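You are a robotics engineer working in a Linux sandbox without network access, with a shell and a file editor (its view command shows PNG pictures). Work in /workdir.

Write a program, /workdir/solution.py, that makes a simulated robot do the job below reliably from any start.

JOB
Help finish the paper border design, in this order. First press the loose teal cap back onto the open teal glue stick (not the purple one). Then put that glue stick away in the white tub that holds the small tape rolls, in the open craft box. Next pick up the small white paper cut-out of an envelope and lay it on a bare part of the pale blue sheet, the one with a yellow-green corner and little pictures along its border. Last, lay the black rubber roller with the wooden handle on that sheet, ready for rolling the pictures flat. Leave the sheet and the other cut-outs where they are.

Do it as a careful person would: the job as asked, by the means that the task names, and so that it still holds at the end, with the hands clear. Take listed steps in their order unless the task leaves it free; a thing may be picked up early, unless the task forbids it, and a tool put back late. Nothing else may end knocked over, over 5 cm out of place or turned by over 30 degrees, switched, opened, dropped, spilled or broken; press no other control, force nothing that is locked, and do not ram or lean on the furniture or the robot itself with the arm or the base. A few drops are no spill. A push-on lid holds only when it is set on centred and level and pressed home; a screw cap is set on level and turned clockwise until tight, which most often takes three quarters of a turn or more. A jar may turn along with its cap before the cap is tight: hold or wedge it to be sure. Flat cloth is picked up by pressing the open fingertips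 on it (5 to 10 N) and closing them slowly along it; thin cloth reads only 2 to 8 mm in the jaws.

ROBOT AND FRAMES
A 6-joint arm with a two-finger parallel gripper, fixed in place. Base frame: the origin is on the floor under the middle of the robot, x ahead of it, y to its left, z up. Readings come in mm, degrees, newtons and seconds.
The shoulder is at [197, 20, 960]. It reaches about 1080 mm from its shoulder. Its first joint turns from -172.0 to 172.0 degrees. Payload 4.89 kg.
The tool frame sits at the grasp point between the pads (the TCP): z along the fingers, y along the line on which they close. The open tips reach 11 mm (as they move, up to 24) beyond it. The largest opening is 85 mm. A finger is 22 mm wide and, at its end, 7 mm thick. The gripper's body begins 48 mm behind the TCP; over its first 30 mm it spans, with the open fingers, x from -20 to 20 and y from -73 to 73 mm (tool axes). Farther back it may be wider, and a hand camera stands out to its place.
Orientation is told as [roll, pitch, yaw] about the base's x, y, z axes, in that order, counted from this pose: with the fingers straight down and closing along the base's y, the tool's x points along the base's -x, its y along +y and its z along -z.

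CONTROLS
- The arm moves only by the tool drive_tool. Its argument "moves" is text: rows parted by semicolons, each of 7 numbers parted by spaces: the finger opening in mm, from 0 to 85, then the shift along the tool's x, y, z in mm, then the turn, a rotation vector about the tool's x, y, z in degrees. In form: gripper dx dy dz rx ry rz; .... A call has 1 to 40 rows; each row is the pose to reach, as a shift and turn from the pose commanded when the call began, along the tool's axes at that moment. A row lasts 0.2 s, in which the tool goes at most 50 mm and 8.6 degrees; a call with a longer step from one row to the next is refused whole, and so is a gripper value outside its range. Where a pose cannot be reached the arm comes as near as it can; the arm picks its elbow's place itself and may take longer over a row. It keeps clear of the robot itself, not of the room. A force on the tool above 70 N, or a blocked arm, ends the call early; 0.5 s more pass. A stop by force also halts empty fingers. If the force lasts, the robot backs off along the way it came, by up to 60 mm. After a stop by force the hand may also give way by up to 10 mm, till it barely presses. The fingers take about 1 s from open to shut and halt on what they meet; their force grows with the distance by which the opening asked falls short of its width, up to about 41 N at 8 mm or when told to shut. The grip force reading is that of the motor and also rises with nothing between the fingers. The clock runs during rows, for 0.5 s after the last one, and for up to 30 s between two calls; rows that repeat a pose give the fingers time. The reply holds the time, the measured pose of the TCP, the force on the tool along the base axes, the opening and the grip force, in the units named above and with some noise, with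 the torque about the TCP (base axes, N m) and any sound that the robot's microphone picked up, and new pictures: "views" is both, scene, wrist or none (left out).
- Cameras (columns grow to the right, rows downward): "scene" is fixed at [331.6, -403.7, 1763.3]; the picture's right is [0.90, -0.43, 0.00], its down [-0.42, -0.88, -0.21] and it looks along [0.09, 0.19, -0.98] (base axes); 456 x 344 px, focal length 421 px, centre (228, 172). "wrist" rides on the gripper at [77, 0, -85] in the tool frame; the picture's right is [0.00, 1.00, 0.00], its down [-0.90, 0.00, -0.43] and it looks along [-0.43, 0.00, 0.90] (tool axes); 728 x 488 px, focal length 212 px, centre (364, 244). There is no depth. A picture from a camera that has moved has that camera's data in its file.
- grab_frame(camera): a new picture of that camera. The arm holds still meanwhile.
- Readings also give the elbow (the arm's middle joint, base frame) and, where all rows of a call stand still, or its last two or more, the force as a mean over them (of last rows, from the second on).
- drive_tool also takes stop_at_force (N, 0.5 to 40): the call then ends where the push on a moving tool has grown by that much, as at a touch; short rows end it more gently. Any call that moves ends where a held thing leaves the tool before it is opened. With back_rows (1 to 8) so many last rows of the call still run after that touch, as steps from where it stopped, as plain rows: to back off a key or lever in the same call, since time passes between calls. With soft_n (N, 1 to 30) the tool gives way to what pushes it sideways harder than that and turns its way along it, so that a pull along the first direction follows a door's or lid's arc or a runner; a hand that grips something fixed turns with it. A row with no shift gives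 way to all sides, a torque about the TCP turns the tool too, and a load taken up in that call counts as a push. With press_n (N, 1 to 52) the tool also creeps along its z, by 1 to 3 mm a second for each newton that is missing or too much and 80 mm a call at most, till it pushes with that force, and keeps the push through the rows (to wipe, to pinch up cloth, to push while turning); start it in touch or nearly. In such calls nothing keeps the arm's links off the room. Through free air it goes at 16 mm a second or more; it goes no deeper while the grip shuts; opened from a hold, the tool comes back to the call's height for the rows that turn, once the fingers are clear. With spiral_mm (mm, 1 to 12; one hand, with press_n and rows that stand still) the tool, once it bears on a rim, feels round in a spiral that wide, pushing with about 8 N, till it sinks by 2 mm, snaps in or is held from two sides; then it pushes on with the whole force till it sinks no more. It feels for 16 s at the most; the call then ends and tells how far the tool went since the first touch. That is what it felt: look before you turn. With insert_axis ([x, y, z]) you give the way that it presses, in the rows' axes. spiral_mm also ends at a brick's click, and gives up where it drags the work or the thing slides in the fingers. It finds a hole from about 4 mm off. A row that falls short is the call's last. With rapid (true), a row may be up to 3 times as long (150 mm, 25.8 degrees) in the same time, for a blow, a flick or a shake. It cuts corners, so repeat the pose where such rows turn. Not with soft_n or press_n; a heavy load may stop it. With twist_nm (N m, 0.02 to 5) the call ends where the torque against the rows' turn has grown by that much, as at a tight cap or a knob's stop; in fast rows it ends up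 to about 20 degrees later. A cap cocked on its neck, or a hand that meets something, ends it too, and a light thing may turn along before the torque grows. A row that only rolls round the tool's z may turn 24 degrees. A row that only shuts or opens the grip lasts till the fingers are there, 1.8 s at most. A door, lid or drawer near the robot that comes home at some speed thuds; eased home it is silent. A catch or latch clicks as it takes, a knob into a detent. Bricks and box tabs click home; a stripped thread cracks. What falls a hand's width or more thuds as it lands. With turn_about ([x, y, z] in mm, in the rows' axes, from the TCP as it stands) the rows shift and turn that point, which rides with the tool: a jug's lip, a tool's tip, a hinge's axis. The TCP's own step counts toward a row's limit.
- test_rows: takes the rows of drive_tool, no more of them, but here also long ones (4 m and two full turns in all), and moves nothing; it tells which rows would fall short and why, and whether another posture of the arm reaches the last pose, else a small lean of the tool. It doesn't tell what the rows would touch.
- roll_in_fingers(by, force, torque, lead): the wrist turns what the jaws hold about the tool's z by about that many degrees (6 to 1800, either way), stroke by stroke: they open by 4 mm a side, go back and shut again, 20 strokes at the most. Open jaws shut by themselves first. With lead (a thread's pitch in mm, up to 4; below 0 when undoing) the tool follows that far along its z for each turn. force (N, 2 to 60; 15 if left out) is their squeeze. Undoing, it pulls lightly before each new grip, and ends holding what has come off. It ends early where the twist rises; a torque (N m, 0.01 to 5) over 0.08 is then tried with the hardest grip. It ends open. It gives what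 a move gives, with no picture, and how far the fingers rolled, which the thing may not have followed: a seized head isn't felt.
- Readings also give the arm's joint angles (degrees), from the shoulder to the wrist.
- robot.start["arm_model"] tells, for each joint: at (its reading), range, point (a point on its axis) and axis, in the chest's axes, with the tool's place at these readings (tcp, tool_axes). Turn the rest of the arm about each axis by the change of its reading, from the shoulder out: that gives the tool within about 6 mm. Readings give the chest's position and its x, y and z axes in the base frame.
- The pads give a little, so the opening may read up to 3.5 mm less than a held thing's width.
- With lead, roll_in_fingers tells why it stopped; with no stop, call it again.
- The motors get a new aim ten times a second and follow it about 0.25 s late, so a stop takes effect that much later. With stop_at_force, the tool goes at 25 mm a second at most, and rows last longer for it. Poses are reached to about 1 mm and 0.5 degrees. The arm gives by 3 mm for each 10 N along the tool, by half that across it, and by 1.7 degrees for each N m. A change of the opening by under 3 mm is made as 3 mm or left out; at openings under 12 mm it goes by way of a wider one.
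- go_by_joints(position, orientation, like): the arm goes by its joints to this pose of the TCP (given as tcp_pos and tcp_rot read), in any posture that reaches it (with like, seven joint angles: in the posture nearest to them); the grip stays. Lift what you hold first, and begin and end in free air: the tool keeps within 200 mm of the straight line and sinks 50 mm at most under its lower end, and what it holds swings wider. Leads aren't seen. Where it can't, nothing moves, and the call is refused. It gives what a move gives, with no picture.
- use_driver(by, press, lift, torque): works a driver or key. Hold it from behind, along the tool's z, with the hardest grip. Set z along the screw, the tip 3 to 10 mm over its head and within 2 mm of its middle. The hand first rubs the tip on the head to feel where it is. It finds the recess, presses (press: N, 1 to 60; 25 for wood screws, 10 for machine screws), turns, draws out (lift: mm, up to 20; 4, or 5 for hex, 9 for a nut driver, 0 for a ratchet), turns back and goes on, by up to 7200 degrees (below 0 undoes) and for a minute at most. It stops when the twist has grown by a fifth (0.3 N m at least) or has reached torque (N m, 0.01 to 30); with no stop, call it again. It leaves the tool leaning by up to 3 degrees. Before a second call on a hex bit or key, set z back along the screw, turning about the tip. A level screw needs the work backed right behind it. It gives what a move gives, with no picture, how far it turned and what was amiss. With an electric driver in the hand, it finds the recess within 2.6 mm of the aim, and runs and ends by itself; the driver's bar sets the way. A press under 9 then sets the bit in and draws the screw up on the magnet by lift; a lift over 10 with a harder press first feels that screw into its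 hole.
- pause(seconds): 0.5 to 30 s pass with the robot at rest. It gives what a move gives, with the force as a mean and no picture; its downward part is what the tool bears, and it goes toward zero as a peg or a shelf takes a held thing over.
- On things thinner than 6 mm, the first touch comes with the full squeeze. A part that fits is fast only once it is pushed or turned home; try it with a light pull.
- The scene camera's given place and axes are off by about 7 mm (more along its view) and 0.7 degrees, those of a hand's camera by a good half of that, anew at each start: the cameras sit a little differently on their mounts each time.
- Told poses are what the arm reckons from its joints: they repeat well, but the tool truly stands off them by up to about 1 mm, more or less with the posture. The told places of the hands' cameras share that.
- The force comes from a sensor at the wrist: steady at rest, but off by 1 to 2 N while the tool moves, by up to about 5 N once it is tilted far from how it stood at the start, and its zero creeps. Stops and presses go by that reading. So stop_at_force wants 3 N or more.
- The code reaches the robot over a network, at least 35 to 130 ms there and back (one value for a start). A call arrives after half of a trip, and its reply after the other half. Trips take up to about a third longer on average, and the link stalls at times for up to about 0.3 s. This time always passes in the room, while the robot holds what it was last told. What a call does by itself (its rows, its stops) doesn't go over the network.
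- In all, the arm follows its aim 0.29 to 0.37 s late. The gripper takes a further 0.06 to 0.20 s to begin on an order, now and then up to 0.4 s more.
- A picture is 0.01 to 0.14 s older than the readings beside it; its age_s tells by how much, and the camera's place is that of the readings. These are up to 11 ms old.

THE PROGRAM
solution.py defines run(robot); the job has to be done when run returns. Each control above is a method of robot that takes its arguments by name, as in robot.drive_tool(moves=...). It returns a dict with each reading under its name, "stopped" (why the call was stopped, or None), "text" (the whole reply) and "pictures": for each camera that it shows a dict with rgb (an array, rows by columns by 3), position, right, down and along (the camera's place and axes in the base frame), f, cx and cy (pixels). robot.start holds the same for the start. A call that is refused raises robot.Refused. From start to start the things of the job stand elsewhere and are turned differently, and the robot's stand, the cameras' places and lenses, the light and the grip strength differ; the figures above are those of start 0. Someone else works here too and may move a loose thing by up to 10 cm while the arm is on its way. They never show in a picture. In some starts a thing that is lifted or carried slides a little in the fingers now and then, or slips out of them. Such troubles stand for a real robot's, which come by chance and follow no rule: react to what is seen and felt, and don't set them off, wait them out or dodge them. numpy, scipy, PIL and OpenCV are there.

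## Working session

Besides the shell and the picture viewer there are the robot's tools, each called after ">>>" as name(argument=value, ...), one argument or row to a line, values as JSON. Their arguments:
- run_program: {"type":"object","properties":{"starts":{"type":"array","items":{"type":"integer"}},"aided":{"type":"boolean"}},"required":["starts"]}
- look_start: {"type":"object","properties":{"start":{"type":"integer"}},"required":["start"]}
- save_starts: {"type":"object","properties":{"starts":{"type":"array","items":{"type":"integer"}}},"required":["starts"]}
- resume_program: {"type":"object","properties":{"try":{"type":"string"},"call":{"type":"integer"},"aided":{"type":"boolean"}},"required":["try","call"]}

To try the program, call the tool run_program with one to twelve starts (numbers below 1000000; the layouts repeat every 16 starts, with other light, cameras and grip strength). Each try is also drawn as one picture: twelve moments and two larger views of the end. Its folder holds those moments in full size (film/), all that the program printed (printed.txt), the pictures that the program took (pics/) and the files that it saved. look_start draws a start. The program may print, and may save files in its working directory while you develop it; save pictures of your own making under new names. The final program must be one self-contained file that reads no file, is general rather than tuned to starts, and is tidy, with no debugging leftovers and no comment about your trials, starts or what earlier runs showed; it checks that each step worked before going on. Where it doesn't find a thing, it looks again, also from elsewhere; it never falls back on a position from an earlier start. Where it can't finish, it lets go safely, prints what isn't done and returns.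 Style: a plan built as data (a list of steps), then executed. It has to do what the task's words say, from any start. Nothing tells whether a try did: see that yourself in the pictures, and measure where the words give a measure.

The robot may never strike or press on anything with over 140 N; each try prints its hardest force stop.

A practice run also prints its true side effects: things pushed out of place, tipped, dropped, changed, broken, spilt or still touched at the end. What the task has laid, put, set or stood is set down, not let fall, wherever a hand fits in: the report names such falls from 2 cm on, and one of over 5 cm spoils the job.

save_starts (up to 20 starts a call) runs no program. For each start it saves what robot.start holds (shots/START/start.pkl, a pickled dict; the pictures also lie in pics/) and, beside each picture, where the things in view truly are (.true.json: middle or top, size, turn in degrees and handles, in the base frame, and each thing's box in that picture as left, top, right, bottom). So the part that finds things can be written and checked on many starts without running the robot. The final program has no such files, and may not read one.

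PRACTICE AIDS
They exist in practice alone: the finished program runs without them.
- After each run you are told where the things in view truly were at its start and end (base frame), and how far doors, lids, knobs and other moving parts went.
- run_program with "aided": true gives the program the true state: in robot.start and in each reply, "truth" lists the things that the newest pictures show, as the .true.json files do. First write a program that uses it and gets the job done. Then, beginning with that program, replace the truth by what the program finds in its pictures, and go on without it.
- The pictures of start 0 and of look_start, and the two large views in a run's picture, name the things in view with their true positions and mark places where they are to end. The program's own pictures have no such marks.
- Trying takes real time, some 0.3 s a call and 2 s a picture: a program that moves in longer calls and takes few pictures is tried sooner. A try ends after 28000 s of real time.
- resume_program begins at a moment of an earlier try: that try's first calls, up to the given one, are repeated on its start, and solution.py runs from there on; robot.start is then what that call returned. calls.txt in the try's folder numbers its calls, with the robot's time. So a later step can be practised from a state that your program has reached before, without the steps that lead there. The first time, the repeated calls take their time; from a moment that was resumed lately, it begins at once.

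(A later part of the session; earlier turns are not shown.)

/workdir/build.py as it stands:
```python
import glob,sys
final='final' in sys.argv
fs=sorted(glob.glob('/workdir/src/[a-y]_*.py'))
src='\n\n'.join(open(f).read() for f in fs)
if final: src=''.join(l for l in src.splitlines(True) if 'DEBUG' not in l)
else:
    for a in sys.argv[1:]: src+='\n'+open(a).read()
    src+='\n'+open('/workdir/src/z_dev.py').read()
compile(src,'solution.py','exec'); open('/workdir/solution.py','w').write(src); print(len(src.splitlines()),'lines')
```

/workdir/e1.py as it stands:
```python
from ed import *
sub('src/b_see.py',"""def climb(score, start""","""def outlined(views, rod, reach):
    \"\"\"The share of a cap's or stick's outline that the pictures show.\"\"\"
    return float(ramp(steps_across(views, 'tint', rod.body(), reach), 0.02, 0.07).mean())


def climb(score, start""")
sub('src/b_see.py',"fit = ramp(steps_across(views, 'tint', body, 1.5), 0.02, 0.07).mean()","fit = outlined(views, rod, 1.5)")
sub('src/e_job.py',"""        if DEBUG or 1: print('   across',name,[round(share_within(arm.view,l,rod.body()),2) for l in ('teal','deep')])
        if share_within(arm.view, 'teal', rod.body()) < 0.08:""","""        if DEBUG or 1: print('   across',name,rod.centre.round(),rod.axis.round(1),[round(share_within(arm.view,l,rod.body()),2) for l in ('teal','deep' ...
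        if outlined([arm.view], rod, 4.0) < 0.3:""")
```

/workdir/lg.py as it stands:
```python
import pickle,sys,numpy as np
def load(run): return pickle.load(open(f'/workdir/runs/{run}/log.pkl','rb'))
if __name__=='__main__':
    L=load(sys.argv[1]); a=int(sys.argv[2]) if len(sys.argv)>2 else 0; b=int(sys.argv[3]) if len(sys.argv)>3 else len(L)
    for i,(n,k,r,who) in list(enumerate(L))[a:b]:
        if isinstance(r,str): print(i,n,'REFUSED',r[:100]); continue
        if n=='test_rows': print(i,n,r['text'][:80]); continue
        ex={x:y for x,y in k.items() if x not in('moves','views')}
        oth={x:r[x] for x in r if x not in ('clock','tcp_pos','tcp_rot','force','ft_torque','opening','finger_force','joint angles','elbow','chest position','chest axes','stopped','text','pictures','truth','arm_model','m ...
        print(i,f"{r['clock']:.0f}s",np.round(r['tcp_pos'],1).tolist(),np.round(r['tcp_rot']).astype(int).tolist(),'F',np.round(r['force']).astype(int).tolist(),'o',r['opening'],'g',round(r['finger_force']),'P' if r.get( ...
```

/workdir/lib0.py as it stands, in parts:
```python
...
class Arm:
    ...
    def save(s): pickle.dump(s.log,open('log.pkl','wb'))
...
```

>>> run_program(
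  starts=[8,1,3,4],
)

```text
start 8: the program ran to its end; ended at 315 s after 96 calls; force stops 0; side effects: none; picture: runs/026_start8/film.png
truly, at the start (base frame, mm): glue stick middle [485.0, -405.0, 796.0], turned -90.0 degrees; tape tub middle [483.0, -147.0, 777.0], turned -86.0 degrees; envelope cut-out middle [715.0, -354.0, 750.0], its own corners [[702.0, -327.0, 750.0], [695.0, -378.0, 751.0], [728.0, -383.0, 751.0], [735.0, -331.0, 750.0]], 100% lying open; border sheet middle [563.0, 56.0, 750.0], its own corners [[446.0, 188.0, 750.0], [464.0, -91.0, 750.0], [680.0, -76.0, 750.0], [662.0, 202.0, 750.0]], 100% lying open; rubber roller middle [519.0, -736.0, 762.0], turned 162.0 degrees; gel pen cap middle [758.0, -53.0, 882.0], turned -8.0 degrees; permanent marker cap middle [730.0, -27.0, 877.0], turned -90.0 degrees; felt pen cap middle [769.0, -35.0, 888.0], turned 39.0 degrees; paint marker cap middle [714.0, -15.0, 864.0], turned -56.0 degrees; felt pen cap middle [769.0, -17.0, 894.0], turned 89.0 degrees; whiteboard marker cap middle [730.0, -9.0, 871.0], turned -152.0 degrees; highlighter cap middle [714.0, -35.0, 848.0], turned 59.0 degrees; felt pen cap middle [758.0, 1.0, 886.0], turned 139.0 degrees; pencil middle [726.0, -61.0, 840.0], turned -100.0 degrees; gel pen middle [752.0, -48.0, 824.0], turned -8.0 degrees; permanent marker middle [730.0, -27.0, 821.0], turned -90.0 degrees
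truly, at the end (base frame, mm): glue stick middle [484.0, -147.0, 785.0], turned 3.0 degrees; tape tub middle [482.0, -147.0, 777.0], turned -86.0 degrees; envelope cut-out middle [597.0, 93.0, 751.0], its own corners [[611.0, 120.0, 750.0], [566.0, 94.0, 752.0], [582.0, 65.0, 752.0], [628.0, 91.0, 750.0]], 100% lying open; border sheet middle [563.0, 56.0, 750.0], its own corners [[446.0, 187.0, 750.0], [465.0, -91.0, 750.0], [680.0, -76.0, 750.0], [661.0, 202.0, 750.0]], 100% lying open; rubber roller middle [531.0, 71.0, 763.0], turned -80.0 degrees; tulip vase cut-out middle [461.0, 127.0, 751.0], its own corners [[453.0, 148.0, 751.0], [454.0, 108.0, 750.0], [472.0, 110.0, 752.0], [466.0, 149.0, 750.0]], 100% lying open; laptop cut-out middle [474.0, 179.0, 751.0], its own corners [[449.0, 189.0, 750.0], [450.0, 164.0, 751.0], [506.0, 178.0, 750.0], [502.0, 192.0, 750.0]], 100% lying open; desk cut-out middle [556.0, 191.0, 751.0], its own corners [[519.0, 193.0, 750.0], [526.0, 185.0, 751.0], [581.0, 188.0, 751.0], [590.0, 198.0, 750.0]], 100% lying open; jacket cut-out middle [466.0, 76.0, 751.0], its own corners [[455.0, 94.0, 751.0], [459.0, 59.0, 750.0], [477.0, 71.0, 750.0], [480.0, 89.0, 752.0]], 100% lying open; roller drum middle [543.0, 5.0, 766.0], turned to 38.0 degrees (shut 0.0, open 360.0); book cut-out middle [464.0, 37.0, 751.0], its own corners [[456.0, 44.0, 751.0], [463.0, 26.0, 750.0], [473.0, 34.0, 750.0], [468.0, 50.0, 751.0]], 100% lying open; backpack cut-out middle [628.0, 188.0, 751.0], its own corners [[597.0, 199.0, 750.0], [617.0, 172.0, 751.0], [652.0, 176.0, 751.0], [656.0, 202.0, 751.0]], 100% lying open; paint marker cap middle [714.0, -15.0, 864.0], turned -56.0 degrees; coffee cup cut-out middle [472.0, -6.0, 751.0], its own corners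 [[461.0, 1.0, 751.0], [466.0, -13.0, 750.0], [479.0, -14.0, 751.0], [481.0, 0.0, 751.0]], 100% lying open; whiteboard marker cap middle [730.0, -9.0, 871.0], turned -152.0 degrees; box latch middle [531.0, -63.0, 779.0], turned to 128.0 degrees (shut 0.0, open 128.0)
truly, parts that move: box lid turns from 0 (shut) to 188 (open) degrees: 188 at the start, 188 to 188 on the way, 188 at the end; glue stick paste slides from 0 (shut) to 48 (open) mm: -0 at the start, -0 to -0 on the way, -0 at the end; binder clip jaw turns from 0 (shut) to 35 (open) degrees: -0 at the start, -0 to -0 on the way, -0 at the end; roller drum turns from 0 (shut) to 360 (open) degrees: 2.9 at the start, 2.9 to 38 on the way, 38 at the end; glue stick wheel turns from 0 (shut) to 2880 (open) degrees: -0 at the start, -0 to -0 on the way, -0 at the end; glue stick wheel turns from 0 (shut) to 2880 (open) degrees: -0 at the start, -0 to -0 on the way, 0 at the end; glue stick wheel turns from 0 (shut) to 2880 (open) degrees: -0 at the start, -0 to -0 on the way, -0 at the end; box latch turns from 0 (shut) to 128 (open) degrees: 128 at the start, 128 to 128 on the way, 128 at the end
Done: look over the table.
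Done: press the cap onto the teal glue stick.
   across glue stick [0.76, 0.86]
Done: put the glue stick in the tape tub.
Done: lay the envelope on the sheet.
Trouble: a move ended early: stopped in row 10: the held thing left the tool; the commanded pose is now the measured one.
Trouble: the roller is not in the fingers.
Done: lay the roller on the sheet.

start 1: the program ran to its end; ended at 267 s after 86 calls; force stops 0; side effects: none; picture: runs/026_start1/film.png
truly, at the start (base frame, mm): glue stick middle [435.0, -405.0, 796.0], turned -90.0 degrees; tape tub middle [433.0, -147.0, 777.0], turned -86.0 degrees; envelope cut-out middle [665.0, -354.0, 750.0], its own corners [[652.0, -327.0, 750.0], [645.0, -378.0, 751.0], [678.0, -383.0, 751.0], [685.0, -331.0, 750.0]], 100% lying open; border sheet middle [513.0, 56.0, 750.0], its own corners [[396.0, 188.0, 750.0], [414.0, -91.0, 750.0], [630.0, -76.0, 750.0], [612.0, 202.0, 750.0]], 100% lying open; rubber roller middle [423.0, -564.0, 762.0], turned 111.0 degrees; glue stick cap middle [412.0, -455.0, 832.0], turned -90.0 degrees; glue stick paste middle [435.0, -405.0, 797.0], slid to -0.0 (shut 0.0, open 48.0); glue stick middle [412.0, -455.0, 796.0], turned -90.0 degrees; box lid middle [498.0, -278.0, 769.0], turned to 188.0 degrees (shut 0.0, open 188.0); roller drum middle [399.0, -502.0, 766.0], turned to 2.9 degrees (shut 0.0, open 360.0); paper tape roll middle [425.0, -157.0, 765.0], turned -90.0 degrees; eraser middle [512.0, -165.0, 763.0], turned -82.0 degrees; cap cut-out middle [541.0, -456.0, 750.0], its own corners [[532.0, -439.0, 750.0], [534.0, -479.0, 751.0], [554.0, -452.0, 750.0], [548.0, -441.0, 750.0]], 100% lying open; button tub middle [501.0, -143.0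, 777.0], turned -86.0 degrees; compartment box middle [488.0, -143.0, 770.0], turned -86.0 degrees; paper tape roll middle [441.0, -109.0, 765.0], turned -90.0 degrees
truly, at the end (base frame, mm): glue stick middle [432.0, -145.0, 785.0], turned 3.0 degrees; tape tub middle [433.0, -147.0, 777.0], turned -86.0 degrees; envelope cut-out middle [548.0, 100.0, 751.0], its own corners [[554.0, 130.0, 750.0], [517.0, 94.0, 752.0], [541.0, 69.0, 752.0], [578.0, 107.0, 750.0]], 100% lying open; border sheet middle [513.0, 56.0, 750.0], its own corners [[396.0, 188.0, 750.0], [414.0, -91.0, 750.0], [630.0, -76.0, 750.0], [612.0, 202.0, 750.0]], 100% lying open; rubber roller middle [479.0, 78.0, 763.0], turned -80.0 degrees; laptop cut-out middle [423.0, 178.0, 751.0], its own corners [[399.0, 188.0, 750.0], [399.0, 163.0, 751.0], [455.0, 178.0, 750.0], [451.0, 192.0, 750.0]], 100% lying open; tulip vase cut-out middle [411.0, 126.0, 751.0], its own corners [[402.0, 148.0, 751.0], [404.0, 107.0, 750.0], [421.0, 110.0, 752.0], [416.0, 148.0, 750.0]], 100% lying open; desk cut-out middle [505.0, 190.0, 751.0], its own corners [[469.0, 193.0, 750.0], [476.0, 184.0, 751.0], [530.0, 187.0, 751.0], [539.0, 197.0, 750.0]], 100% lying open; jacket cut-out middle [415.0, 76.0, 751.0], its own corners [[405.0, 93.0, 751.0], [409.0, 59.0, 750.0], [427.0, 70.0, 750.0], [430.0, 89.0, 752.0]], 100% lying open; roller drum middle [491.0, 12.0, 766.0], turned to 5.6 degrees (shut 0.0, open 360.0); book cut-out middle [414.0, 36.0, 751.0], its own corners [[406.0, 43.0, 751.0], [413.0, 25.0, 750.0], [423.0, 33.0, 750.0], [417.0, 49.0, 751.0]], 100% lying open; backpack cut-out middle [578.0, 187.0, 751.0], its own corners [[547.0, 198.0, 750.0], [566.0, 171.0, 751.0], [601.0, 175.0, 751.0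], [606.0, 202.0, 751.0]], 100% lying open; paint marker cap middle [664.0, -15.0, 864.0], turned -56.0 degrees; coffee cup cut-out middle [422.0, -7.0, 751.0], its own corners [[411.0, 0.0, 751.0], [416.0, -14.0, 751.0], [429.0, -15.0, 751.0], [431.0, -1.0, 751.0]], 100% lying open; whiteboard marker cap middle [680.0, -9.0, 871.0], turned -152.0 degrees; permanent marker cap middle [680.0, -26.0, 877.0], turned -90.0 degrees
truly, parts that move: glue stick paste slides from 0 (shut) to 48 (open) mm: -0 at the start, -0 to -0 on the way, 0 at the end; box lid turns from 0 (shut) to 188 (open) degrees: 188 at the start, 188 to 188 on the way, 188 at the end; roller drum turns from 0 (shut) to 360 (open) degrees: 2.9 at the start, 2.9 to 5.7 on the way, 5.6 at the end; glue stick wheel turns from 0 (shut) to 2880 (open) degrees: -0 at the start, -0 to -0 on the way, -0 at the end; glue stick wheel turns from 0 (shut) to 2880 (open) degrees: -0 at the start, -0 to -0 on the way, -0 at the end; glue stick wheel turns from 0 (shut) to 2880 (open) degrees: -0 at the start, -0 to -0 on the way, -0 at the end; box latch turns from 0 (shut) to 128 (open) degrees: 128 at the start, 128 to 128 on the way, 128 at the end; binder clip jaw turns from 0 (shut) to 35 (open) degrees: -0 at the start, -0 to -0 on the way, -0 at the end
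Done: look over the table.
Done: press the cap onto the teal glue stick.
   across glue stick [0.75, 0.84]
Done: put the glue stick in the tape tub.
Done: lay the envelope on the sheet.
Done: lay the roller on the sheet.

start 3: the program ran to its end; ended at 278 s after 87 calls; force stops 0; side effects: none; picture: runs/026_start3/film.png
truly, at the start (base frame, mm): glue stick middle [535.0, -355.0, 796.0], turned -90.0 degrees; tape tub middle [533.0, -97.0, 777.0], turned -86.0 degrees; envelope cut-out middle [765.0, -304.0, 750.0], its own corners [[752.0, -277.0, 750.0], [745.0, -328.0, 751.0], [778.0, -333.0, 751.0], [785.0, -281.0, 750.0]], 100% lying open; border sheet middle [613.0, 106.0, 750.0], its own corners [[496.0, 238.0, 750.0], [514.0, -41.0, 750.0], [730.0, -26.0, 750.0], [712.0, 252.0, 750.0]], 100% lying open; rubber roller middle [557.0, -576.0, 762.0], turned -141.0 degrees; glue stick cap middle [512.0, -405.0, 832.0], turned -90.0 degrees; glue stick middle [512.0, -405.0, 796.0], turned -90.0 degrees; glue stick paste middle [535.0, -355.0, 797.0], slid to -0.0 (shut 0.0, open 48.0); glue stick wheel middle [512.0, -405.0, 756.0], turned to -0.0 degrees (shut 0.0, open 2880.0); roller drum middle [505.0, -618.0, 766.0], turned to 2.9 degrees (shut 0.0, open 360.0); glue stick wheel middle [535.0, -355.0, 756.0], turned to -0.0 degrees (shut 0.0, open 2880.0); cap cut-out middle [641.0, -406.0, 750.0], its own corners [[632.0, -389.0, 750.0], [634.0, -429.0, 751.0], [654.0, -402.0, 750.0], [648.0, -391.0, 750.0]], 100% lying open
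truly, at the end (base frame, mm): glue stick middle [532.0, -94.0, 785.0], turned 3.0 degrees; tape tub middle [534.0, -97.0, 777.0], turned -86.0 degrees; envelope cut-out middle [641.0, 160.0, 751.0], its own corners [[665.0, 141.0, 750.0], [648.0, 190.0, 752.0], [616.0, 180.0, 752.0], [633.0, 130.0, 750.0]], 100% lying open; border sheet middle [613.0, 106.0, 750.0], its own corners [[496.0, 238.0, 750.0], [515.0, -41.0, 750.0], [730.0, -26.0, 750.0], [712.0, 252.0, 750.0]], 100% lying open; rubber roller middle [577.0, 128.0, 763.0], turned -80.0 degrees; laptop cut-out middle [523.0, 228.0, 751.0], its own corners [[499.0, 238.0, 750.0], [499.0, 213.0, 751.0], [555.0, 228.0, 750.0], [551.0, 242.0, 750.0]], 100% lying open; tulip vase cut-out middle [511.0, 176.0, 751.0], its own corners [[502.0, 198.0, 751.0], [504.0, 157.0, 750.0], [521.0, 160.0, 752.0], [516.0, 198.0, 750.0]], 100% lying open; desk cut-out middle [605.0, 240.0, 751.0], its own corners [[569.0, 243.0, 750.0], [576.0, 234.0, 751.0], [630.0, 237.0, 751.0], [639.0, 247.0, 750.0]], 100% lying open; jacket cut-out middle [515.0, 126.0, 751.0], its own corners [[505.0, 143.0, 751.0], [509.0, 109.0, 750.0], [527.0, 120.0, 750.0], [530.0, 139.0, 752.0]], 100% lying open; roller drum middle [589.0, 62.0, 766.0], turned to 2.9 degrees (shut 0.0, open 360.0); book cut-out middle [514.0, 86.0, 751.0], its own corners [[506.0, 93.0, 751.0], [513.0, 75.0, 750.0], [523.0, 83.0, 750.0], [517.0, 99.0, 751.0]], 100% lying open; backpack cut-out middle [678.0, 237.0, 751.0], its own corners [[647.0, 248.0, 750.0], [666.0, 221.0, 751.0], [701.0, 225.0, 751.0], [706.0, 252.0, 751.0]], 100% lying open; paint marker cap middle [764.0, 35.0, 864.0], turned -56.0 degrees; coffee cup cut-out middle [522.0, 43.0, 751.0], its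 own corners [[511.0, 50.0, 751.0], [516.0, 36.0, 751.0], [529.0, 35.0, 751.0], [531.0, 49.0, 751.0]], 100% lying open; whiteboard marker cap middle [780.0, 41.0, 871.0], turned -152.0 degrees; box latch middle [583.0, -13.0, 779.0], turned to 128.0 degrees (shut 0.0, open 128.0)
truly, parts that move: glue stick paste slides from 0 (shut) to 48 (open) mm: -0 at the start, -0 to -0 on the way, 0 at the end; glue stick wheel turns from 0 (shut) to 2880 (open) degrees: -0 at the start, -0 to -0 on the way, -0 at the end; roller drum turns from 0 (shut) to 360 (open) degrees: 2.9 at the start, 2.9 to 3.1 on the way, 2.9 at the end; glue stick wheel turns from 0 (shut) to 2880 (open) degrees: -0 at the start, -0 to 2.1 on the way, 2.1 at the end; box lid turns from 0 (shut) to 188 (open) degrees: 188 at the start, 188 to 188 on the way, 188 at the end; glue stick wheel turns from 0 (shut) to 2880 (open) degrees: -0 at the start, -0 to 2.1 on the way, 2.1 at the end; binder clip jaw turns from 0 (shut) to 35 (open) degrees: -0 at the start, -0 to -0 on the way, -0 at the end; binder clip jaw turns from 0 (shut) to 35 (open) degrees: -0 at the start, -0 to -0 on the way, -0 at the end
Done: look over the table.
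Done: press the cap onto the teal glue stick.
   across glue stick [0.79, 0.86]
Done: put the glue stick in the tape tub.
Done: lay the envelope on the sheet.
Done: lay the roller on the sheet.

start 4: the program ran to its end; ended at 273 s after 87 calls; force stops 0; side effects: none; picture: runs/026_start4/film.png
truly, at the start (base frame, mm): glue stick middle [535.0, -405.0, 796.0], turned -90.0 degrees; tape tub middle [533.0, -147.0, 777.0], turned -86.0 degrees; envelope cut-out middle [765.0, -354.0, 750.0], its own corners [[752.0, -327.0, 750.0], [745.0, -378.0, 751.0], [778.0, -383.0, 751.0], [785.0, -331.0, 750.0]], 100% lying open; border sheet middle [613.0, 56.0, 750.0], its own corners [[496.0, 188.0, 750.0], [514.0, -91.0, 750.0], [730.0, -76.0, 750.0], [712.0, 202.0, 750.0]], 100% lying open; rubber roller middle [624.0, -743.0, 762.0], turned 124.0 degrees; glue stick cap middle [512.0, -455.0, 832.0], turned -90.0 degrees; glue stick paste middle [535.0, -405.0, 797.0], slid to -0.0 (shut 0.0, open 48.0); box lid middle [598.0, -278.0, 769.0], turned to 188.0 degrees (shut 0.0, open 188.0); paper tape roll middle [525.0, -157.0, 765.0], turned -90.0 degrees; glue stick middle [512.0, -455.0, 796.0], turned -90.0 degrees; button tub middle [601.0, -143.0, 777.0], turned -86.0 degrees; eraser middle [612.0, -165.0, 763.0], turned -82.0 degrees; compartment box middle [588.0, -143.0, 770.0], turned -86.0 degrees; paper tape roll middle [541.0, -109.0, 765.0], turned -90.0 degrees; glue stick wheel middle [535.0, -405.0, 756.0], turned to -0.0 degrees (shut 0.0, open 2880.0); button middle [589.0, -107.0, 762.0], turned -150.0 degrees
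truly, at the end (base frame, mm): glue stick middle [535.0, -145.0, 785.0], turned 3.0 degrees; tape tub middle [533.0, -147.0, 777.0], turned -86.0 degrees; envelope cut-out middle [651.0, 114.0, 751.0], its own corners [[673.0, 92.0, 750.0], [662.0, 143.0, 752.0], [629.0, 137.0, 752.0], [640.0, 85.0, 750.0]], 100% lying open; border sheet middle [613.0, 56.0, 750.0], its own corners [[496.0, 188.0, 750.0], [515.0, -91.0, 750.0], [730.0, -76.0, 750.0], [712.0, 202.0, 750.0]], 100% lying open; rubber roller middle [589.0, 77.0, 763.0], turned -60.0 degrees; tulip vase cut-out middle [511.0, 126.0, 751.0], its own corners [[502.0, 148.0, 751.0], [504.0, 107.0, 750.0], [521.0, 110.0, 752.0], [516.0, 148.0, 750.0]], 100% lying open; laptop cut-out middle [524.0, 178.0, 751.0], its own corners [[499.0, 188.0, 750.0], [500.0, 163.0, 751.0], [555.0, 178.0, 750.0], [551.0, 192.0, 750.0]], 100% lying open; desk cut-out middle [605.0, 190.0, 751.0], its own corners [[569.0, 192.0, 750.0], [576.0, 184.0, 751.0], [631.0, 187.0, 751.0], [639.0, 197.0, 750.0]], 100% lying open; jacket cut-out middle [516.0, 75.0, 751.0], its own corners [[505.0, 93.0, 751.0], [509.0, 59.0, 750.0], [527.0, 70.0, 750.0], [530.0, 89.0, 752.0]], 100% lying open; roller drum middle [623.0, 19.0, 766.0], turned to 5.6 degrees (shut 0.0, open 360.0); book cut-out middle [514.0, 36.0, 751.0], its own corners [[506.0, 43.0, 751.0], [513.0, 25.0, 750.0], [523.0, 33.0, 750.0], [518.0, 49.0, 751.0]], 100% lying open; backpack cut-out middle [678.0, 187.0, 751.0], its own corners [[647.0, 198.0, 750.0], [666.0, 171.0, 751.0], [702.0, 175.0, 751.0], [706.0, 202.0, 751.0]], 100% lying open; coffee cup cut-out middle [522.0, -7.0, 751.0], its own corners [[511.0, 0.0, 751.0], [516.0, -14.0, 751.0], [529.0, -15.0,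 751.0], [531.0, -1.0, 751.0]], 100% lying open; paint marker cap middle [764.0, -15.0, 864.0], turned -56.0 degrees; box latch middle [583.0, -63.0, 779.0], turned to 128.0 degrees (shut 0.0, open 128.0); whiteboard marker cap middle [780.0, -9.0, 871.0], turned -152.0 degrees
truly, parts that move: glue stick paste slides from 0 (shut) to 48 (open) mm: -0 at the start, -0 to -0 on the way, 0 at the end; box lid turns from 0 (shut) to 188 (open) degrees: 188 at the start, 188 to 188 on the way, 188 at the end; glue stick wheel turns from 0 (shut) to 2880 (open) degrees: -0 at the start, -0 to -0 on the way, -0 at the end; roller drum turns from 0 (shut) to 360 (open) degrees: 2.9 at the start, 2.9 to 5.6 on the way, 5.6 at the end; glue stick wheel turns from 0 (shut) to 2880 (open) degrees: -0 at the start, -0 to -0 on the way, -0 at the end; glue stick wheel turns from 0 (shut) to 2880 (open) degrees: -0 at the start, -0 to -0 on the way, 0 at the end; binder clip jaw turns from 0 (shut) to 35 (open) degrees: -0 at the start, -0 to -0 on the way, -0 at the end; box latch turns from 0 (shut) to 128 (open) degrees: 128 at the start, 128 to 128 on the way, 128 at the end
Done: look over the table.
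Done: press the cap onto the teal glue stick.
   across glue stick [0.84, 0.94]
Done: put the glue stick in the tape tub.
Done: lay the envelope on the sheet.
Done: lay the roller on the sheet.
```

```bash
cd /workdir && sed -i "s#'src/#'#" e1.py && python3 e1.py && python3 build.py dev_drop.py
```

```text
2055 lines
```

>>> run_program(
  starts=[8,1,3,4],
)

```text
start 8: the program ran to its end; ended at 529 s after 175 calls; force stops 0; side effects: none; picture: runs/027_start8/film.png
truly, at the start (base frame, mm): glue stick middle [485.0, -405.0, 796.0], turned -90.0 degrees; tape tub middle [483.0, -147.0, 777.0], turned -86.0 degrees; envelope cut-out middle [715.0, -354.0, 750.0], its own corners [[702.0, -327.0, 750.0], [695.0, -378.0, 751.0], [728.0, -383.0, 751.0], [735.0, -331.0, 750.0]], 100% lying open; border sheet middle [563.0, 56.0, 750.0], its own corners [[446.0, 188.0, 750.0], [464.0, -91.0, 750.0], [680.0, -76.0, 750.0], [662.0, 202.0, 750.0]], 100% lying open; rubber roller middle [519.0, -736.0, 762.0], turned 162.0 degrees; gel pen cap middle [758.0, -53.0, 882.0], turned -8.0 degrees; permanent marker cap middle [730.0, -27.0, 877.0], turned -90.0 degrees; felt pen cap middle [769.0, -35.0, 888.0], turned 39.0 degrees; paint marker cap middle [714.0, -15.0, 864.0], turned -56.0 degrees; felt pen cap middle [769.0, -17.0, 894.0], turned 89.0 degrees; whiteboard marker cap middle [730.0, -9.0, 871.0], turned -152.0 degrees; highlighter cap middle [714.0, -35.0, 848.0], turned 59.0 degrees; felt pen cap middle [758.0, 1.0, 886.0], turned 139.0 degrees; pencil middle [726.0, -61.0, 840.0], turned -100.0 degrees; gel pen middle [752.0, -48.0, 824.0], turned -8.0 degrees; permanent marker middle [730.0, -27.0, 821.0], turned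 -90.0 degrees
truly, at the end (base frame, mm): glue stick middle [483.0, -149.0, 785.0], turned -175.0 degrees; tape tub middle [480.0, -147.0, 777.0], turned -86.0 degrees; envelope cut-out middle [596.0, 108.0, 751.0], its own corners [[611.0, 135.0, 750.0], [565.0, 109.0, 752.0], [582.0, 80.0, 752.0], [627.0, 106.0, 750.0]], 100% lying open; border sheet middle [563.0, 57.0, 750.0], its own corners [[445.0, 189.0, 750.0], [464.0, -89.0, 750.0], [680.0, -74.0, 750.0], [661.0, 204.0, 750.0]], 100% lying open; rubber roller middle [533.0, 77.0, 763.0], turned -80.0 degrees; desk cut-out middle [555.0, 192.0, 751.0], its own corners [[519.0, 194.0, 750.0], [526.0, 186.0, 751.0], [580.0, 189.0, 751.0], [589.0, 198.0, 750.0]], 100% lying open; tulip vase cut-out middle [460.0, 128.0, 751.0], its own corners [[452.0, 150.0, 751.0], [453.0, 109.0, 750.0], [471.0, 112.0, 752.0], [465.0, 150.0, 750.0]], 100% lying open; laptop cut-out middle [473.0, 180.0, 751.0], its own corners [[449.0, 190.0, 750.0], [449.0, 165.0, 751.0], [505.0, 179.0, 750.0], [501.0, 193.0, 750.0]], 100% lying open; jacket cut-out middle [465.0, 77.0, 751.0], its own corners [[454.0, 95.0, 751.0], [458.0, 60.0, 750.0], [476.0, 72.0, 750.0], [479.0, 90.0, 752.0]], 100% lying open; roller drum middle [544.0, 11.0, 766.0], turned to 135.5 degrees (shut 0.0, open 360.0); backpack cut-out middle [627.0, 188.0, 751.0], its own corners [[596.0, 199.0, 750.0], [616.0, 172.0, 751.0], [651.0, 176.0, 751.0], [655.0, 203.0, 751.0]], 100% lying open; book cut-out middle [463.0, 37.0, 751.0], its own corners [[455.0, 45.0, 751.0], [462.0, 26.0, 750.0], [472.0, 35.0, 750.0], [467.0, 50.0, 751.0]], 100% lying open; paint marker cap middle [714.0, -15.0, 864.0], turned -56.0 degrees; whiteboard marker cap middle [730.0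, -9.0, 871.0], turned -152.0 degrees; coffee cup cut-out middle [471.0, -5.0, 751.0], its own corners [[460.0, 2.0, 751.0], [465.0, -12.0, 751.0], [478.0, -14.0, 751.0], [480.0, 0.0, 751.0]], 100% lying open; permanent marker cap middle [730.0, -27.0, 877.0], turned -90.0 degrees
truly, parts that move: box lid turns from 0 (shut) to 188 (open) degrees: 188 at the start, 188 to 188 on the way, 188 at the end; glue stick paste slides from 0 (shut) to 48 (open) mm: -0 at the start, -0 to -0 on the way, 0 at the end; binder clip jaw turns from 0 (shut) to 35 (open) degrees: -0 at the start, -0 to -0 on the way, -0 at the end; roller drum turns from 0 (shut) to 360 (open) degrees: 2.9 at the start, 2.9 to 135.6 on the way, 135.5 at the end; glue stick wheel turns from 0 (shut) to 2880 (open) degrees: -0 at the start, -0 to -0 on the way, -0 at the end; glue stick wheel turns from 0 (shut) to 2880 (open) degrees: -0 at the start, -0 to -0 on the way, 0 at the end; box latch turns from 0 (shut) to 128 (open) degrees: 128 at the start, 128 to 128 on the way, 128 at the end; binder clip jaw turns from 0 (shut) to 35 (open) degrees: -0 at the start, -0 to -0 on the way, -0 at the end
Done: look over the table.
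DROP cap ['follow', 'carry', 'see_neck', 'set_cap_on'] [ 578. -374.  819.] call 22
Trouble: a move ended early: the held thing left the tool.
Trouble: the cap is not in the fingers.
   across cap [ 636. -367.  762.] [-0.9 -0.4 -0. ] [0.98, 1.0] [1.0, 1.0]
   across cap [ 653. -526.  762.] [-0.8 -0.6 -0. ] [0.97, 0.99] [1.0, 1.0]
DROP cap ['follow', 'carry', 'see_neck', 'set_cap_on'] [ 529. -359.  848.] call 56
Trouble: a move ended early: the held thing left the tool.
Trouble: the cap is not in the fingers.
Done: press the cap onto the teal glue stick.
   across glue stick [ 484. -405.  797.] [0. 0. 1.] [0.73, 0.88] [0.99, 1.0]
DROP glue stick ['follow', 'carry', 'put_in_tub', 'attempt'] [ 547. -367.  844.] call 91
Trouble: a move ended early: the held thing left the tool.
Trouble: the glue stick is not in the fingers.
   across glue stick [ 519. -437.  762.] [ 1. -0.  0.] [0.87, 0.9] [0.96, 0.95]
DROP glue stick ['follow', 'carry', 'put_in_tub', 'attempt'] [ 658. -404.  806.] call 103
Trouble: a move ended early: the held thing left the tool.
Trouble: the glue stick is not in the fingers.
   across glue stick [ 584. -441.  762.] [ 1.  -0.1  0. ] [0.89, 0.91] [0.96, 0.94]
Done: put the glue stick in the tape tub.
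Done: lay the envelope on the sheet.
DROP roller ['follow', 'carry', 'lay_roller', 'attempt'] [ 879. -120.  805.] call 148
Trouble: a move ended early: the held thing left the tool.
Trouble: the roller is not in the fingers.
DROP roller ['follow', 'carry', 'lay_roller', 'attempt'] [547.  67. 807.] call 159
Trouble: a move ended early: the held thing left the tool.
Trouble: the roller is not in the fingers.
Done: lay the roller on the sheet.

start 1: the program ran to its end; ended at 412 s after 134 calls; force stops 0; side effects: none; picture: runs/027_start1/film.png
truly, at the start (base frame, mm): glue stick middle [435.0, -405.0, 796.0], turned -90.0 degrees; tape tub middle [433.0, -147.0, 777.0], turned -86.0 degrees; envelope cut-out middle [665.0, -354.0, 750.0], its own corners [[652.0, -327.0, 750.0], [645.0, -378.0, 751.0], [678.0, -383.0, 751.0], [685.0, -331.0, 750.0]], 100% lying open; border sheet middle [513.0, 56.0, 750.0], its own corners [[396.0, 188.0, 750.0], [414.0, -91.0, 750.0], [630.0, -76.0, 750.0], [612.0, 202.0, 750.0]], 100% lying open; rubber roller middle [423.0, -564.0, 762.0], turned 111.0 degrees; glue stick cap middle [412.0, -455.0, 832.0], turned -90.0 degrees; glue stick paste middle [435.0, -405.0, 797.0], slid to -0.0 (shut 0.0, open 48.0); glue stick middle [412.0, -455.0, 796.0], turned -90.0 degrees; box lid middle [498.0, -278.0, 769.0], turned to 188.0 degrees (shut 0.0, open 188.0); roller drum middle [399.0, -502.0, 766.0], turned to 2.9 degrees (shut 0.0, open 360.0); paper tape roll middle [425.0, -157.0, 765.0], turned -90.0 degrees; eraser middle [512.0, -165.0, 763.0], turned -82.0 degrees; cap cut-out middle [541.0, -456.0, 750.0], its own corners [[532.0, -439.0, 750.0], [534.0, -479.0, 751.0], [554.0, -452.0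, 750.0], [548.0, -441.0, 750.0]], 100% lying open; button tub middle [501.0, -143.0, 777.0], turned -86.0 degrees; compartment box middle [488.0, -143.0, 770.0], turned -86.0 degrees; paper tape roll middle [441.0, -109.0, 765.0], turned -90.0 degrees
truly, at the end (base frame, mm): glue stick middle [452.0, -149.0, 780.0], turned 48.0 degrees; tape tub middle [434.0, -147.0, 777.0], turned -86.0 degrees; envelope cut-out middle [544.0, 101.0, 751.0], its own corners [[548.0, 132.0, 751.0], [514.0, 92.0, 752.0], [539.0, 70.0, 752.0], [573.0, 110.0, 751.0]], 100% lying open; border sheet middle [508.0, 56.0, 750.0], its own corners [[394.0, 191.0, 750.0], [406.0, -88.0, 750.0], [622.0, -78.0, 750.0], [609.0, 201.0, 750.0]], 100% lying open; rubber roller middle [481.0, 80.0, 763.0], turned -80.0 degrees; desk cut-out middle [503.0, 191.0, 751.0], its own corners [[467.0, 194.0, 750.0], [474.0, 185.0, 751.0], [529.0, 187.0, 751.0], [538.0, 197.0, 750.0]], 100% lying open; laptop cut-out middle [422.0, 180.0, 751.0], its own corners [[398.0, 191.0, 750.0], [397.0, 166.0, 751.0], [454.0, 179.0, 750.0], [450.0, 193.0, 750.0]], 100% lying open; tulip vase cut-out middle [408.0, 129.0, 751.0], its own corners [[400.0, 150.0, 751.0], [401.0, 110.0, 750.0], [418.0, 112.0, 752.0], [413.0, 151.0, 750.0]], 100% lying open; jacket cut-out middle [412.0, 78.0, 751.0], its own corners [[402.0, 95.0, 751.0], [406.0, 61.0, 750.0], [424.0, 72.0, 750.0], [427.0, 91.0, 752.0]], 100% lying open; roller drum middle [492.0, 14.0, 766.0], turned to 184.6 degrees (shut 0.0, open 360.0); backpack cut-out middle [576.0, 186.0, 751.0], its own corners [[545.0, 198.0, 750.0], [565.0, 170.0, 751.0], [600.0, 174.0, 751.0], [604.0, 201.0, 751.0]], 100% lying open; book cut-out middle [410.0, 38.0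, 751.0], its own corners [[402.0, 45.0, 751.0], [409.0, 27.0, 750.0], [419.0, 35.0, 750.0], [414.0, 51.0, 751.0]], 100% lying open; paint marker cap middle [664.0, -15.0, 864.0], turned -56.0 degrees; coffee cup cut-out middle [418.0, -5.0, 751.0], its own corners [[408.0, 2.0, 751.0], [412.0, -12.0, 751.0], [425.0, -14.0, 751.0], [427.0, 0.0, 751.0]], 100% lying open; whiteboard marker cap middle [680.0, -9.0, 871.0], turned -152.0 degrees; permanent marker cap middle [680.0, -26.0, 877.0], turned -90.0 degrees
truly, parts that move: glue stick paste slides from 0 (shut) to 48 (open) mm: -0 at the start, -0 to -0 on the way, 0 at the end; box lid turns from 0 (shut) to 188 (open) degrees: 188 at the start, 188 to 188 on the way, 188 at the end; roller drum turns from 0 (shut) to 360 (open) degrees: 2.9 at the start, 2.9 to 184.7 on the way, 184.6 at the end; glue stick wheel turns from 0 (shut) to 2880 (open) degrees: -0 at the start, -0 to -0 on the way, -0 at the end; glue stick wheel turns from 0 (shut) to 2880 (open) degrees: -0 at the start, -0 to -0 on the way, -0 at the end; glue stick wheel turns from 0 (shut) to 2880 (open) degrees: -0 at the start, -0 to -0 on the way, -0 at the end; box latch turns from 0 (shut) to 128 (open) degrees: 128 at the start, 128 to 128 on the way, 128 at the end; binder clip jaw turns from 0 (shut) to 35 (open) degrees: -0 at the start, -0 to -0 on the way, -0 at the end
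Done: look over the table.
Done: press the cap onto the teal glue stick.
   across glue stick [ 436. -405.  797.] [0. 0. 1.] [0.79, 0.88] [1.0, 1.0]
DROP glue stick ['follow', 'take_aslant', 'take_stick', 'attempt'] [ 460. -371.  862.] call 43
Trouble: a move ended early: the held thing left the tool.
Trouble: the glue stick is not in the fingers.
   across glue stick [ 545. -528.  762.] [0.9 0.5 0. ] [0.88, 0.89] [1.0, 1.0]
DROP glue stick ['follow', 'carry', 'put_in_tub', 'attempt'] [ 434. -146.  840.] call 63
Trouble: a move ended early: the held thing left the tool.
Trouble: the glue stick is not in the fingers.
   across glue stick [ 453. -148.  783.] [-0.   1.   0.2] [0.84, 0.86] [0.95, 0.92]
Done: put the glue stick in the tape tub.
Done: lay the envelope on the sheet.
DROP roller ['follow', 'carry', 'lay_roller', 'attempt'] [ 691. -380.  806.] call 105
Trouble: a move ended early: the held thing left the tool.
Trouble: the roller is not in the fingers.
DROP roller ['follow', 'carry', 'lay_roller', 'attempt'] [501.  67. 807.] call 118
Trouble: a move ended early: the held thing left the tool.
Trouble: the roller is not in the fingers.
Done: lay the roller on the sheet.

start 3: the program ran to its end; ended at 581 s after 193 calls; force stops 0; side effects: none; picture: runs/027_start3/film.png
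truly, at the start (base frame, mm): glue stick middle [535.0, -355.0, 796.0], turned -90.0 degrees; tape tub middle [533.0, -97.0, 777.0], turned -86.0 degrees; envelope cut-out middle [765.0, -304.0, 750.0], its own corners [[752.0, -277.0, 750.0], [745.0, -328.0, 751.0], [778.0, -333.0, 751.0], [785.0, -281.0, 750.0]], 100% lying open; border sheet middle [613.0, 106.0, 750.0], its own corners [[496.0, 238.0, 750.0], [514.0, -41.0, 750.0], [730.0, -26.0, 750.0], [712.0, 252.0, 750.0]], 100% lying open; rubber roller middle [557.0, -576.0, 762.0], turned -141.0 degrees; glue stick cap middle [512.0, -405.0, 832.0], turned -90.0 degrees; glue stick middle [512.0, -405.0, 796.0], turned -90.0 degrees; glue stick paste middle [535.0, -355.0, 797.0], slid to -0.0 (shut 0.0, open 48.0); glue stick wheel middle [512.0, -405.0, 756.0], turned to -0.0 degrees (shut 0.0, open 2880.0); roller drum middle [505.0, -618.0, 766.0], turned to 2.9 degrees (shut 0.0, open 360.0); glue stick wheel middle [535.0, -355.0, 756.0], turned to -0.0 degrees (shut 0.0, open 2880.0); cap cut-out middle [641.0, -406.0, 750.0], its own corners [[632.0, -389.0, 750.0], [634.0, -429.0, 751.0], [654.0, -402.0, 750.0], [648.0, -391.0, 750.0]], 100% lying open
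truly, at the end (base frame, mm): glue stick middle [532.0, -105.0, 785.0], turned -3.0 degrees; tape tub middle [533.0, -98.0, 777.0], turned -86.0 degrees; envelope cut-out middle [641.0, 160.0, 751.0], its own corners [[664.0, 141.0, 750.0], [648.0, 190.0, 752.0], [616.0, 180.0, 752.0], [632.0, 130.0, 750.0]], 100% lying open; border sheet middle [613.0, 106.0, 750.0], its own corners [[496.0, 238.0, 750.0], [514.0, -41.0, 750.0], [730.0, -26.0, 750.0], [712.0, 252.0, 750.0]], 100% lying open; rubber roller middle [580.0, 129.0, 763.0], turned -70.0 degrees; tulip vase cut-out middle [511.0, 176.0, 751.0], its own corners [[502.0, 198.0, 751.0], [504.0, 157.0, 750.0], [521.0, 160.0, 752.0], [516.0, 198.0, 750.0]], 100% lying open; laptop cut-out middle [523.0, 228.0, 751.0], its own corners [[499.0, 238.0, 750.0], [499.0, 213.0, 751.0], [555.0, 228.0, 750.0], [551.0, 242.0, 750.0]], 100% lying open; desk cut-out middle [605.0, 240.0, 751.0], its own corners [[569.0, 243.0, 750.0], [576.0, 234.0, 751.0], [630.0, 237.0, 751.0], [639.0, 247.0, 750.0]], 100% lying open; jacket cut-out middle [515.0, 126.0, 751.0], its own corners [[505.0, 143.0, 751.0], [509.0, 109.0, 750.0], [527.0, 120.0, 750.0], [530.0, 139.0, 752.0]], 100% lying open; roller drum middle [603.0, 66.0, 766.0], turned to 113.6 degrees (shut 0.0, open 360.0); book cut-out middle [514.0, 86.0, 751.0], its own corners [[506.0, 93.0, 751.0], [513.0, 75.0, 750.0], [523.0, 83.0, 750.0], [517.0, 99.0, 751.0]], 100% lying open; backpack cut-out middle [678.0, 237.0, 751.0], its own corners [[647.0, 248.0, 750.0], [666.0, 221.0, 751.0], [701.0, 225.0, 751.0], [706.0, 252.0, 751.0]], 100% lying open; coffee cup cut-out middle [522.0, 43.0, 751.0], its own corners [[511.0, 50.0, 751.0], [516.0, 36.0, 751.0], [529.0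, 35.0, 751.0], [531.0, 49.0, 751.0]], 100% lying open; paint marker cap middle [764.0, 35.0, 864.0], turned -56.0 degrees; whiteboard marker cap middle [780.0, 41.0, 871.0], turned -152.0 degrees; box latch middle [583.0, -13.0, 779.0], turned to 128.0 degrees (shut 0.0, open 128.0)
truly, parts that move: glue stick paste slides from 0 (shut) to 48 (open) mm: -0 at the start, -0 to -0 on the way, 0 at the end; glue stick wheel turns from 0 (shut) to 2880 (open) degrees: -0 at the start, -0 to -0 on the way, -0 at the end; roller drum turns from 0 (shut) to 360 (open) degrees: 2.9 at the start, 2.9 to 113.6 on the way, 113.6 at the end; glue stick wheel turns from 0 (shut) to 2880 (open) degrees: -0 at the start, -0 to -0 on the way, 0 at the end; box lid turns from 0 (shut) to 188 (open) degrees: 188 at the start, 188 to 188 on the way, 188 at the end; glue stick wheel turns from 0 (shut) to 2880 (open) degrees: -0 at the start, -0 to -0 on the way, -0 at the end; binder clip jaw turns from 0 (shut) to 35 (open) degrees: -0 at the start, -0 to -0 on the way, -0 at the end; binder clip jaw turns from 0 (shut) to 35 (open) degrees: -0 at the start, -0 to -0 on the way, -0 at the end
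Done: look over the table.
DROP cap ['follow', 'set_cap_on', 'attempt', 'run'] [ 529. -366.  870.] call 25
Trouble: a move ended early: the held thing left the tool.
Trouble: the cap is not in the fingers.
DROP cap ['follow', 'carry', 'set_down', 'bring_to_open'] [ 730. -420.  819.] call 42
Trouble: a move ended early: the held thing left the tool.
Trouble: the cap is not in the fingers.
   across cap [ 684. -374.  762.] [-1.  0. -0.] [0.9, 0.99] [1.0, 1.0]
   across cap [ 732. -417.  762.] [-0.6 -0.8 -0. ] [1.0, 1.0] [0.99, 1.0]
Done: press the cap onto the teal glue stick.
   across glue stick [ 534. -355.  798.] [0. 0. 1.] [0.78, 0.89] [1.0, 1.0]
DROP glue stick ['follow', 'carry', 'put_in_tub', 'attempt'] [ 546. -214.  845.] call 99
Trouble: a move ended early: the held thing left the tool.
Trouble: the glue stick is not in the fingers.
   across glue stick [ 551. -287.  782.] [ 0.8  0.6 -0.1] [0.87, 0.88] [0.99, 1.0]
DROP glue stick ['follow', 'carry', 'put_in_tub', 'attempt'] [ 533. -101.  842.] call 109
Trouble: a move ended early: the held thing left the tool.
Trouble: the glue stick is not in the fingers.
   across glue stick [ 532. -107.  785.] [ 0.1  1.  -0. ] [0.92, 0.92] [0.95, 0.91]
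Done: put the glue stick in the tape tub.
Done: lay the envelope on the sheet.
DROP roller ['follow', 'carry', 'lay_roller', 'attempt'] [ 888. -137.  806.] call 150
Trouble: a move ended early: the held thing left the tool.
Trouble: the roller is not in the fingers.
DROP roller ['follow', 'carry', 'lay_roller', 'attempt'] [ 848. -238.  808.] call 170
Trouble: a move ended early: the held thing left the tool.
Trouble: the roller is not in the fingers.
Done: lay the roller on the sheet.

start 4: the program ran to its end; ended at 295 s after 90 calls; force stops 0; side effects: none; picture: runs/027_start4/film.png
truly, at the start (base frame, mm): glue stick middle [535.0, -405.0, 796.0], turned -90.0 degrees; tape tub middle [533.0, -147.0, 777.0], turned -86.0 degrees; envelope cut-out middle [765.0, -354.0, 750.0], its own corners [[752.0, -327.0, 750.0], [745.0, -378.0, 751.0], [778.0, -383.0, 751.0], [785.0, -331.0, 750.0]], 100% lying open; border sheet middle [613.0, 56.0, 750.0], its own corners [[496.0, 188.0, 750.0], [514.0, -91.0, 750.0], [730.0, -76.0, 750.0], [712.0, 202.0, 750.0]], 100% lying open; rubber roller middle [624.0, -743.0, 762.0], turned 124.0 degrees; glue stick cap middle [512.0, -455.0, 832.0], turned -90.0 degrees; glue stick paste middle [535.0, -405.0, 797.0], slid to -0.0 (shut 0.0, open 48.0); box lid middle [598.0, -278.0, 769.0], turned to 188.0 degrees (shut 0.0, open 188.0); paper tape roll middle [525.0, -157.0, 765.0], turned -90.0 degrees; glue stick middle [512.0, -455.0, 796.0], turned -90.0 degrees; button tub middle [601.0, -143.0, 777.0], turned -86.0 degrees; eraser middle [612.0, -165.0, 763.0], turned -82.0 degrees; compartment box middle [588.0, -143.0, 770.0], turned -86.0 degrees; paper tape roll middle [541.0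, -109.0, 765.0], turned -90.0 degrees; glue stick wheel middle [535.0, -405.0, 756.0], turned to -0.0 degrees (shut 0.0, open 2880.0); button middle [589.0, -107.0, 762.0], turned -150.0 degrees
truly, at the end (base frame, mm): glue stick middle [705.0, -175.0, 763.0], turned -2.0 degrees; tape tub middle [533.0, -147.0, 777.0], turned -86.0 degrees; envelope cut-out middle [765.0, -354.0, 750.0], its own corners [[752.0, -327.0, 750.0], [745.0, -378.0, 751.0], [778.0, -383.0, 751.0], [785.0, -331.0, 750.0]], 100% lying open; border sheet middle [613.0, 56.0, 750.0], its own corners [[496.0, 188.0, 750.0], [514.0, -91.0, 750.0], [730.0, -76.0, 750.0], [712.0, 202.0, 750.0]], 100% lying open; rubber roller middle [624.0, -743.0, 762.0], turned 124.0 degrees; ballpoint pen cap middle [794.0, -63.0, 876.0], turned -53.0 degrees; gel pen cap middle [808.0, -53.0, 882.0], turned -8.0 degrees; permanent marker cap middle [780.0, -26.0, 877.0], turned -90.0 degrees; pencil middle [776.0, -61.0, 840.0], turned -100.0 degrees; highlighter cap middle [764.0, -35.0, 848.0], turned 59.0 degrees; felt pen cap middle [819.0, -35.0, 888.0], turned 39.0 degrees; paint marker cap middle [764.0, -15.0, 864.0], turned -56.0 degrees; whiteboard marker cap middle [780.0, -9.0, 871.0], turned -152.0 degrees; glue stick cap middle [704.0, -211.0, 763.0], turned -2.0 degrees; glue stick wheel middle [706.0, -135.0, 763.0], turned to 0.0 degrees (shut 0.0, open 2880.0); felt pen cap middle [808.0, 1.0, 886.0], turned 139.0 degrees
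truly, parts that move: glue stick paste slides from 0 (shut) to 48 (open) mm: -0 at the start, -0 to -0 on the way, 0 at the end; box lid turns from 0 (shut) to 188 (open) degrees: 188 at the start, 188 to 188 on the way, 188 at the end; glue stick wheel turns from 0 (shut) to 2880 (open) degrees: -0 at the start, -0 to -0 on the way, 0 at the end; roller drum turns from 0 (shut) to 360 (open) degrees: 2.9 at the start, 2.9 to 2.9 on the way, 2.9 at the end; glue stick wheel turns from 0 (shut) to 2880 (open) degrees: -0 at the start, -0 to -0 on the way, -0 at the end; glue stick wheel turns from 0 (shut) to 2880 (open) degrees: -0 at the start, -0 to -0 on the way, 0 at the end; binder clip jaw turns from 0 (shut) to 35 (open) degrees: -0 at the start, -0 to -0 on the way, -0 at the end; box latch turns from 0 (shut) to 128 (open) degrees: 128 at the start, 128 to 128 on the way, 128 at the end
Done: look over the table.
Done: press the cap onto the teal glue stick.
   across glue stick [ 535. -405.  797.] [0. 0. 1.] [0.82, 0.94] [1.0, 1.0]
DROP glue stick ['follow', 'take_aslant', 'take_stick', 'attempt'] [ 567. -354.  860.] call 45
Trouble: a move ended early: the held thing left the tool.
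Trouble: the glue stick is not in the fingers.
   across glue stick [ 551. -381.  797.] [0. 0. 1.] [0.84, 0.91] [1.0, 1.0]
DROP glue stick ['follow', 'carry', 'put_in_tub', 'attempt'] [ 631. -163.  842.] call 57
Trouble: a move ended early: the held thing left the tool.
Trouble: the glue stick is not in the fingers.
   across glue stick [ 705. -178.  761.] [0. 1. 0.] [0.82, 0.83] [1.0, 1.0]
Trouble: the fingers met something beside the glue stick.
   across glue stick [ 706. -177.  761.] [0. 1. 0.] [0.83, 0.83] [1.0, 1.0]
Trouble: the fingers met something beside the glue stick.
   across glue stick [ 705. -178.  761.] [0. 1. 0.] [0.82, 0.83] [1.0, 1.0]
Trouble: the fingers met something beside the glue stick.
   across glue stick [ 706. -178.  761.] [0. 1. 0.] [0.83, 0.84] [1.0, 1.0]
Trouble: the fingers met something beside the glue stick.
   across glue stick [ 705. -177.  761.] [0. 1. 0.] [0.84, 0.85] [1.0, 1.0]
Trouble: the fingers met something beside the glue stick.
   across glue stick [ 706. -177.  761.] [0. 1. 0.] [0.83, 0.84] [1.0, 1.0]
Trouble: the fingers met something beside the glue stick.
Not done: put the glue stick in the tape tub; lay the envelope on the sheet; lay the roller on the sheet.
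```

```bash
cd /workdir && python3 lg.py 027_start4 54 72 | cut -c1-200; python3 - <<'E'
from rp import *
L=lg.load('027_start4')
ii=[i for i,(n,k,r,w) in enumerate(L) if isinstance(r,dict) and r.get('pictures',{}).get('wrist') and i>57][:4]
print(ii)
ims=[np.asarray(L[i][2]['pictures']['wrist']['rgb']) for i in ii]
from PIL import Image
Image.fromarray(np.vstack([np.hstack(ims[:2]),np.hstack(ims[2:])])).save('v/a.png')
E
```

```text
54 170s [562.3, -371.1, 805.7] [0, 60, 40] F [-1, 1, -2] o 24.9 g 38 P    jaws<grip_rod<take_across<take_aslant<ta
55 175s [582.9, -354.7, 862.7] [0, -30, 40] F [1, -1, 1] o 24.9 g 38     take_aslant<take_stick<DEV_RUN
56 182s [630.8, -162.9, 841.9] [0, -30, 90] F [2, 1, 0] o 42.3 g 0     carry<put_in_tub<DEV_RUN
57 184s [630.8, -162.9, 842.0] [0, -30, 90] F [1, 1, -1] o 42.3 g 0     carry<put_in_tub<DEV_RUN
58 184s [630.7, -165.7, 846.5] [0, -30, 90] F [1, 1, 0] o 42.3 g 0     carry<put_in_tub<DEV_RUN
59 186s [630.7, -165.8, 846.5] [0, -30, 90] F [1, 1, -1] o 30.4 g 0     jaws<clear_hand<<genexpr><back_off
60 189s [631.6, -165.6, 983.9] [0, 0, 90] F [-1, 0, 0] o 30.4 g 0     clear_hand<<genexpr><back_off
61 194s [725.0, -316.5, 924.6] [0, 0, -14] F [0, 0, 0] o 84.7 g 0 P    look<look_about<close_look<locate
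62 197s [794.2, -44.8, 982.3] [0, 0, -14] F [0, 0, 0] o 84.7 g 0 P    look<look_about<close_look<locate
63 203s [706.1, -178.1, 820.5] [0, 0, -91] F [0, 0, 0] o 40.0 g 0 P    take_across<take_lying<take_stick
64 204s [706.1, -177.9, 811.6] [0, 0, -91] F [-1, -1, 0] o 40.0 g 0  stopped in row 5: the force on the tool changed by {'stop_at_force': 3.0}  feel<take_across<take_lying<take_stick
65 207s [705.9, -177.8, 983.5] [0, 0, -91] F [0, 0, 0] o 40.0 g 0     clear_hand<<genexpr><back_off
66 211s [725.1, -316.2, 924.2] [0, 0, -15] F [0, 0, 0] o 85.3 g 0 P    look<look_about<close_look<locate
67 214s [794.3, -45.4, 982.3] [0, 0, -15] F [0, 0, 0] o 85.3 g 0 P    look<look_about<close_look<locate
68 220s [705.2, -177.6, 821.0] [0, 0, -92] F [0, 0, 0] o 40.3 g 0 P    take_across<take_lying<take_stick
69 221s [705.3, -177.5, 811.6] [0, 0, -92] F [0, 0, 1] o 40.3 g 0  stopped in row 5: the force on the tool changed by {'stop_at_force': 3.0}  feel<take_across<take_lying<take_stick
70 224s [705.4, -177.4, 983.8] [0, 0, -92] F [0, 0, 0] o 40.3 g 0     clear_hand<<genexpr><back_off
71 228s [725.6, -316.2, 923.5] [0, 0, -14] F [0, 0, 0] o 85.3 g 0 P    look<look_about<close_look<locate
[61, 62, 63, 66]
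```

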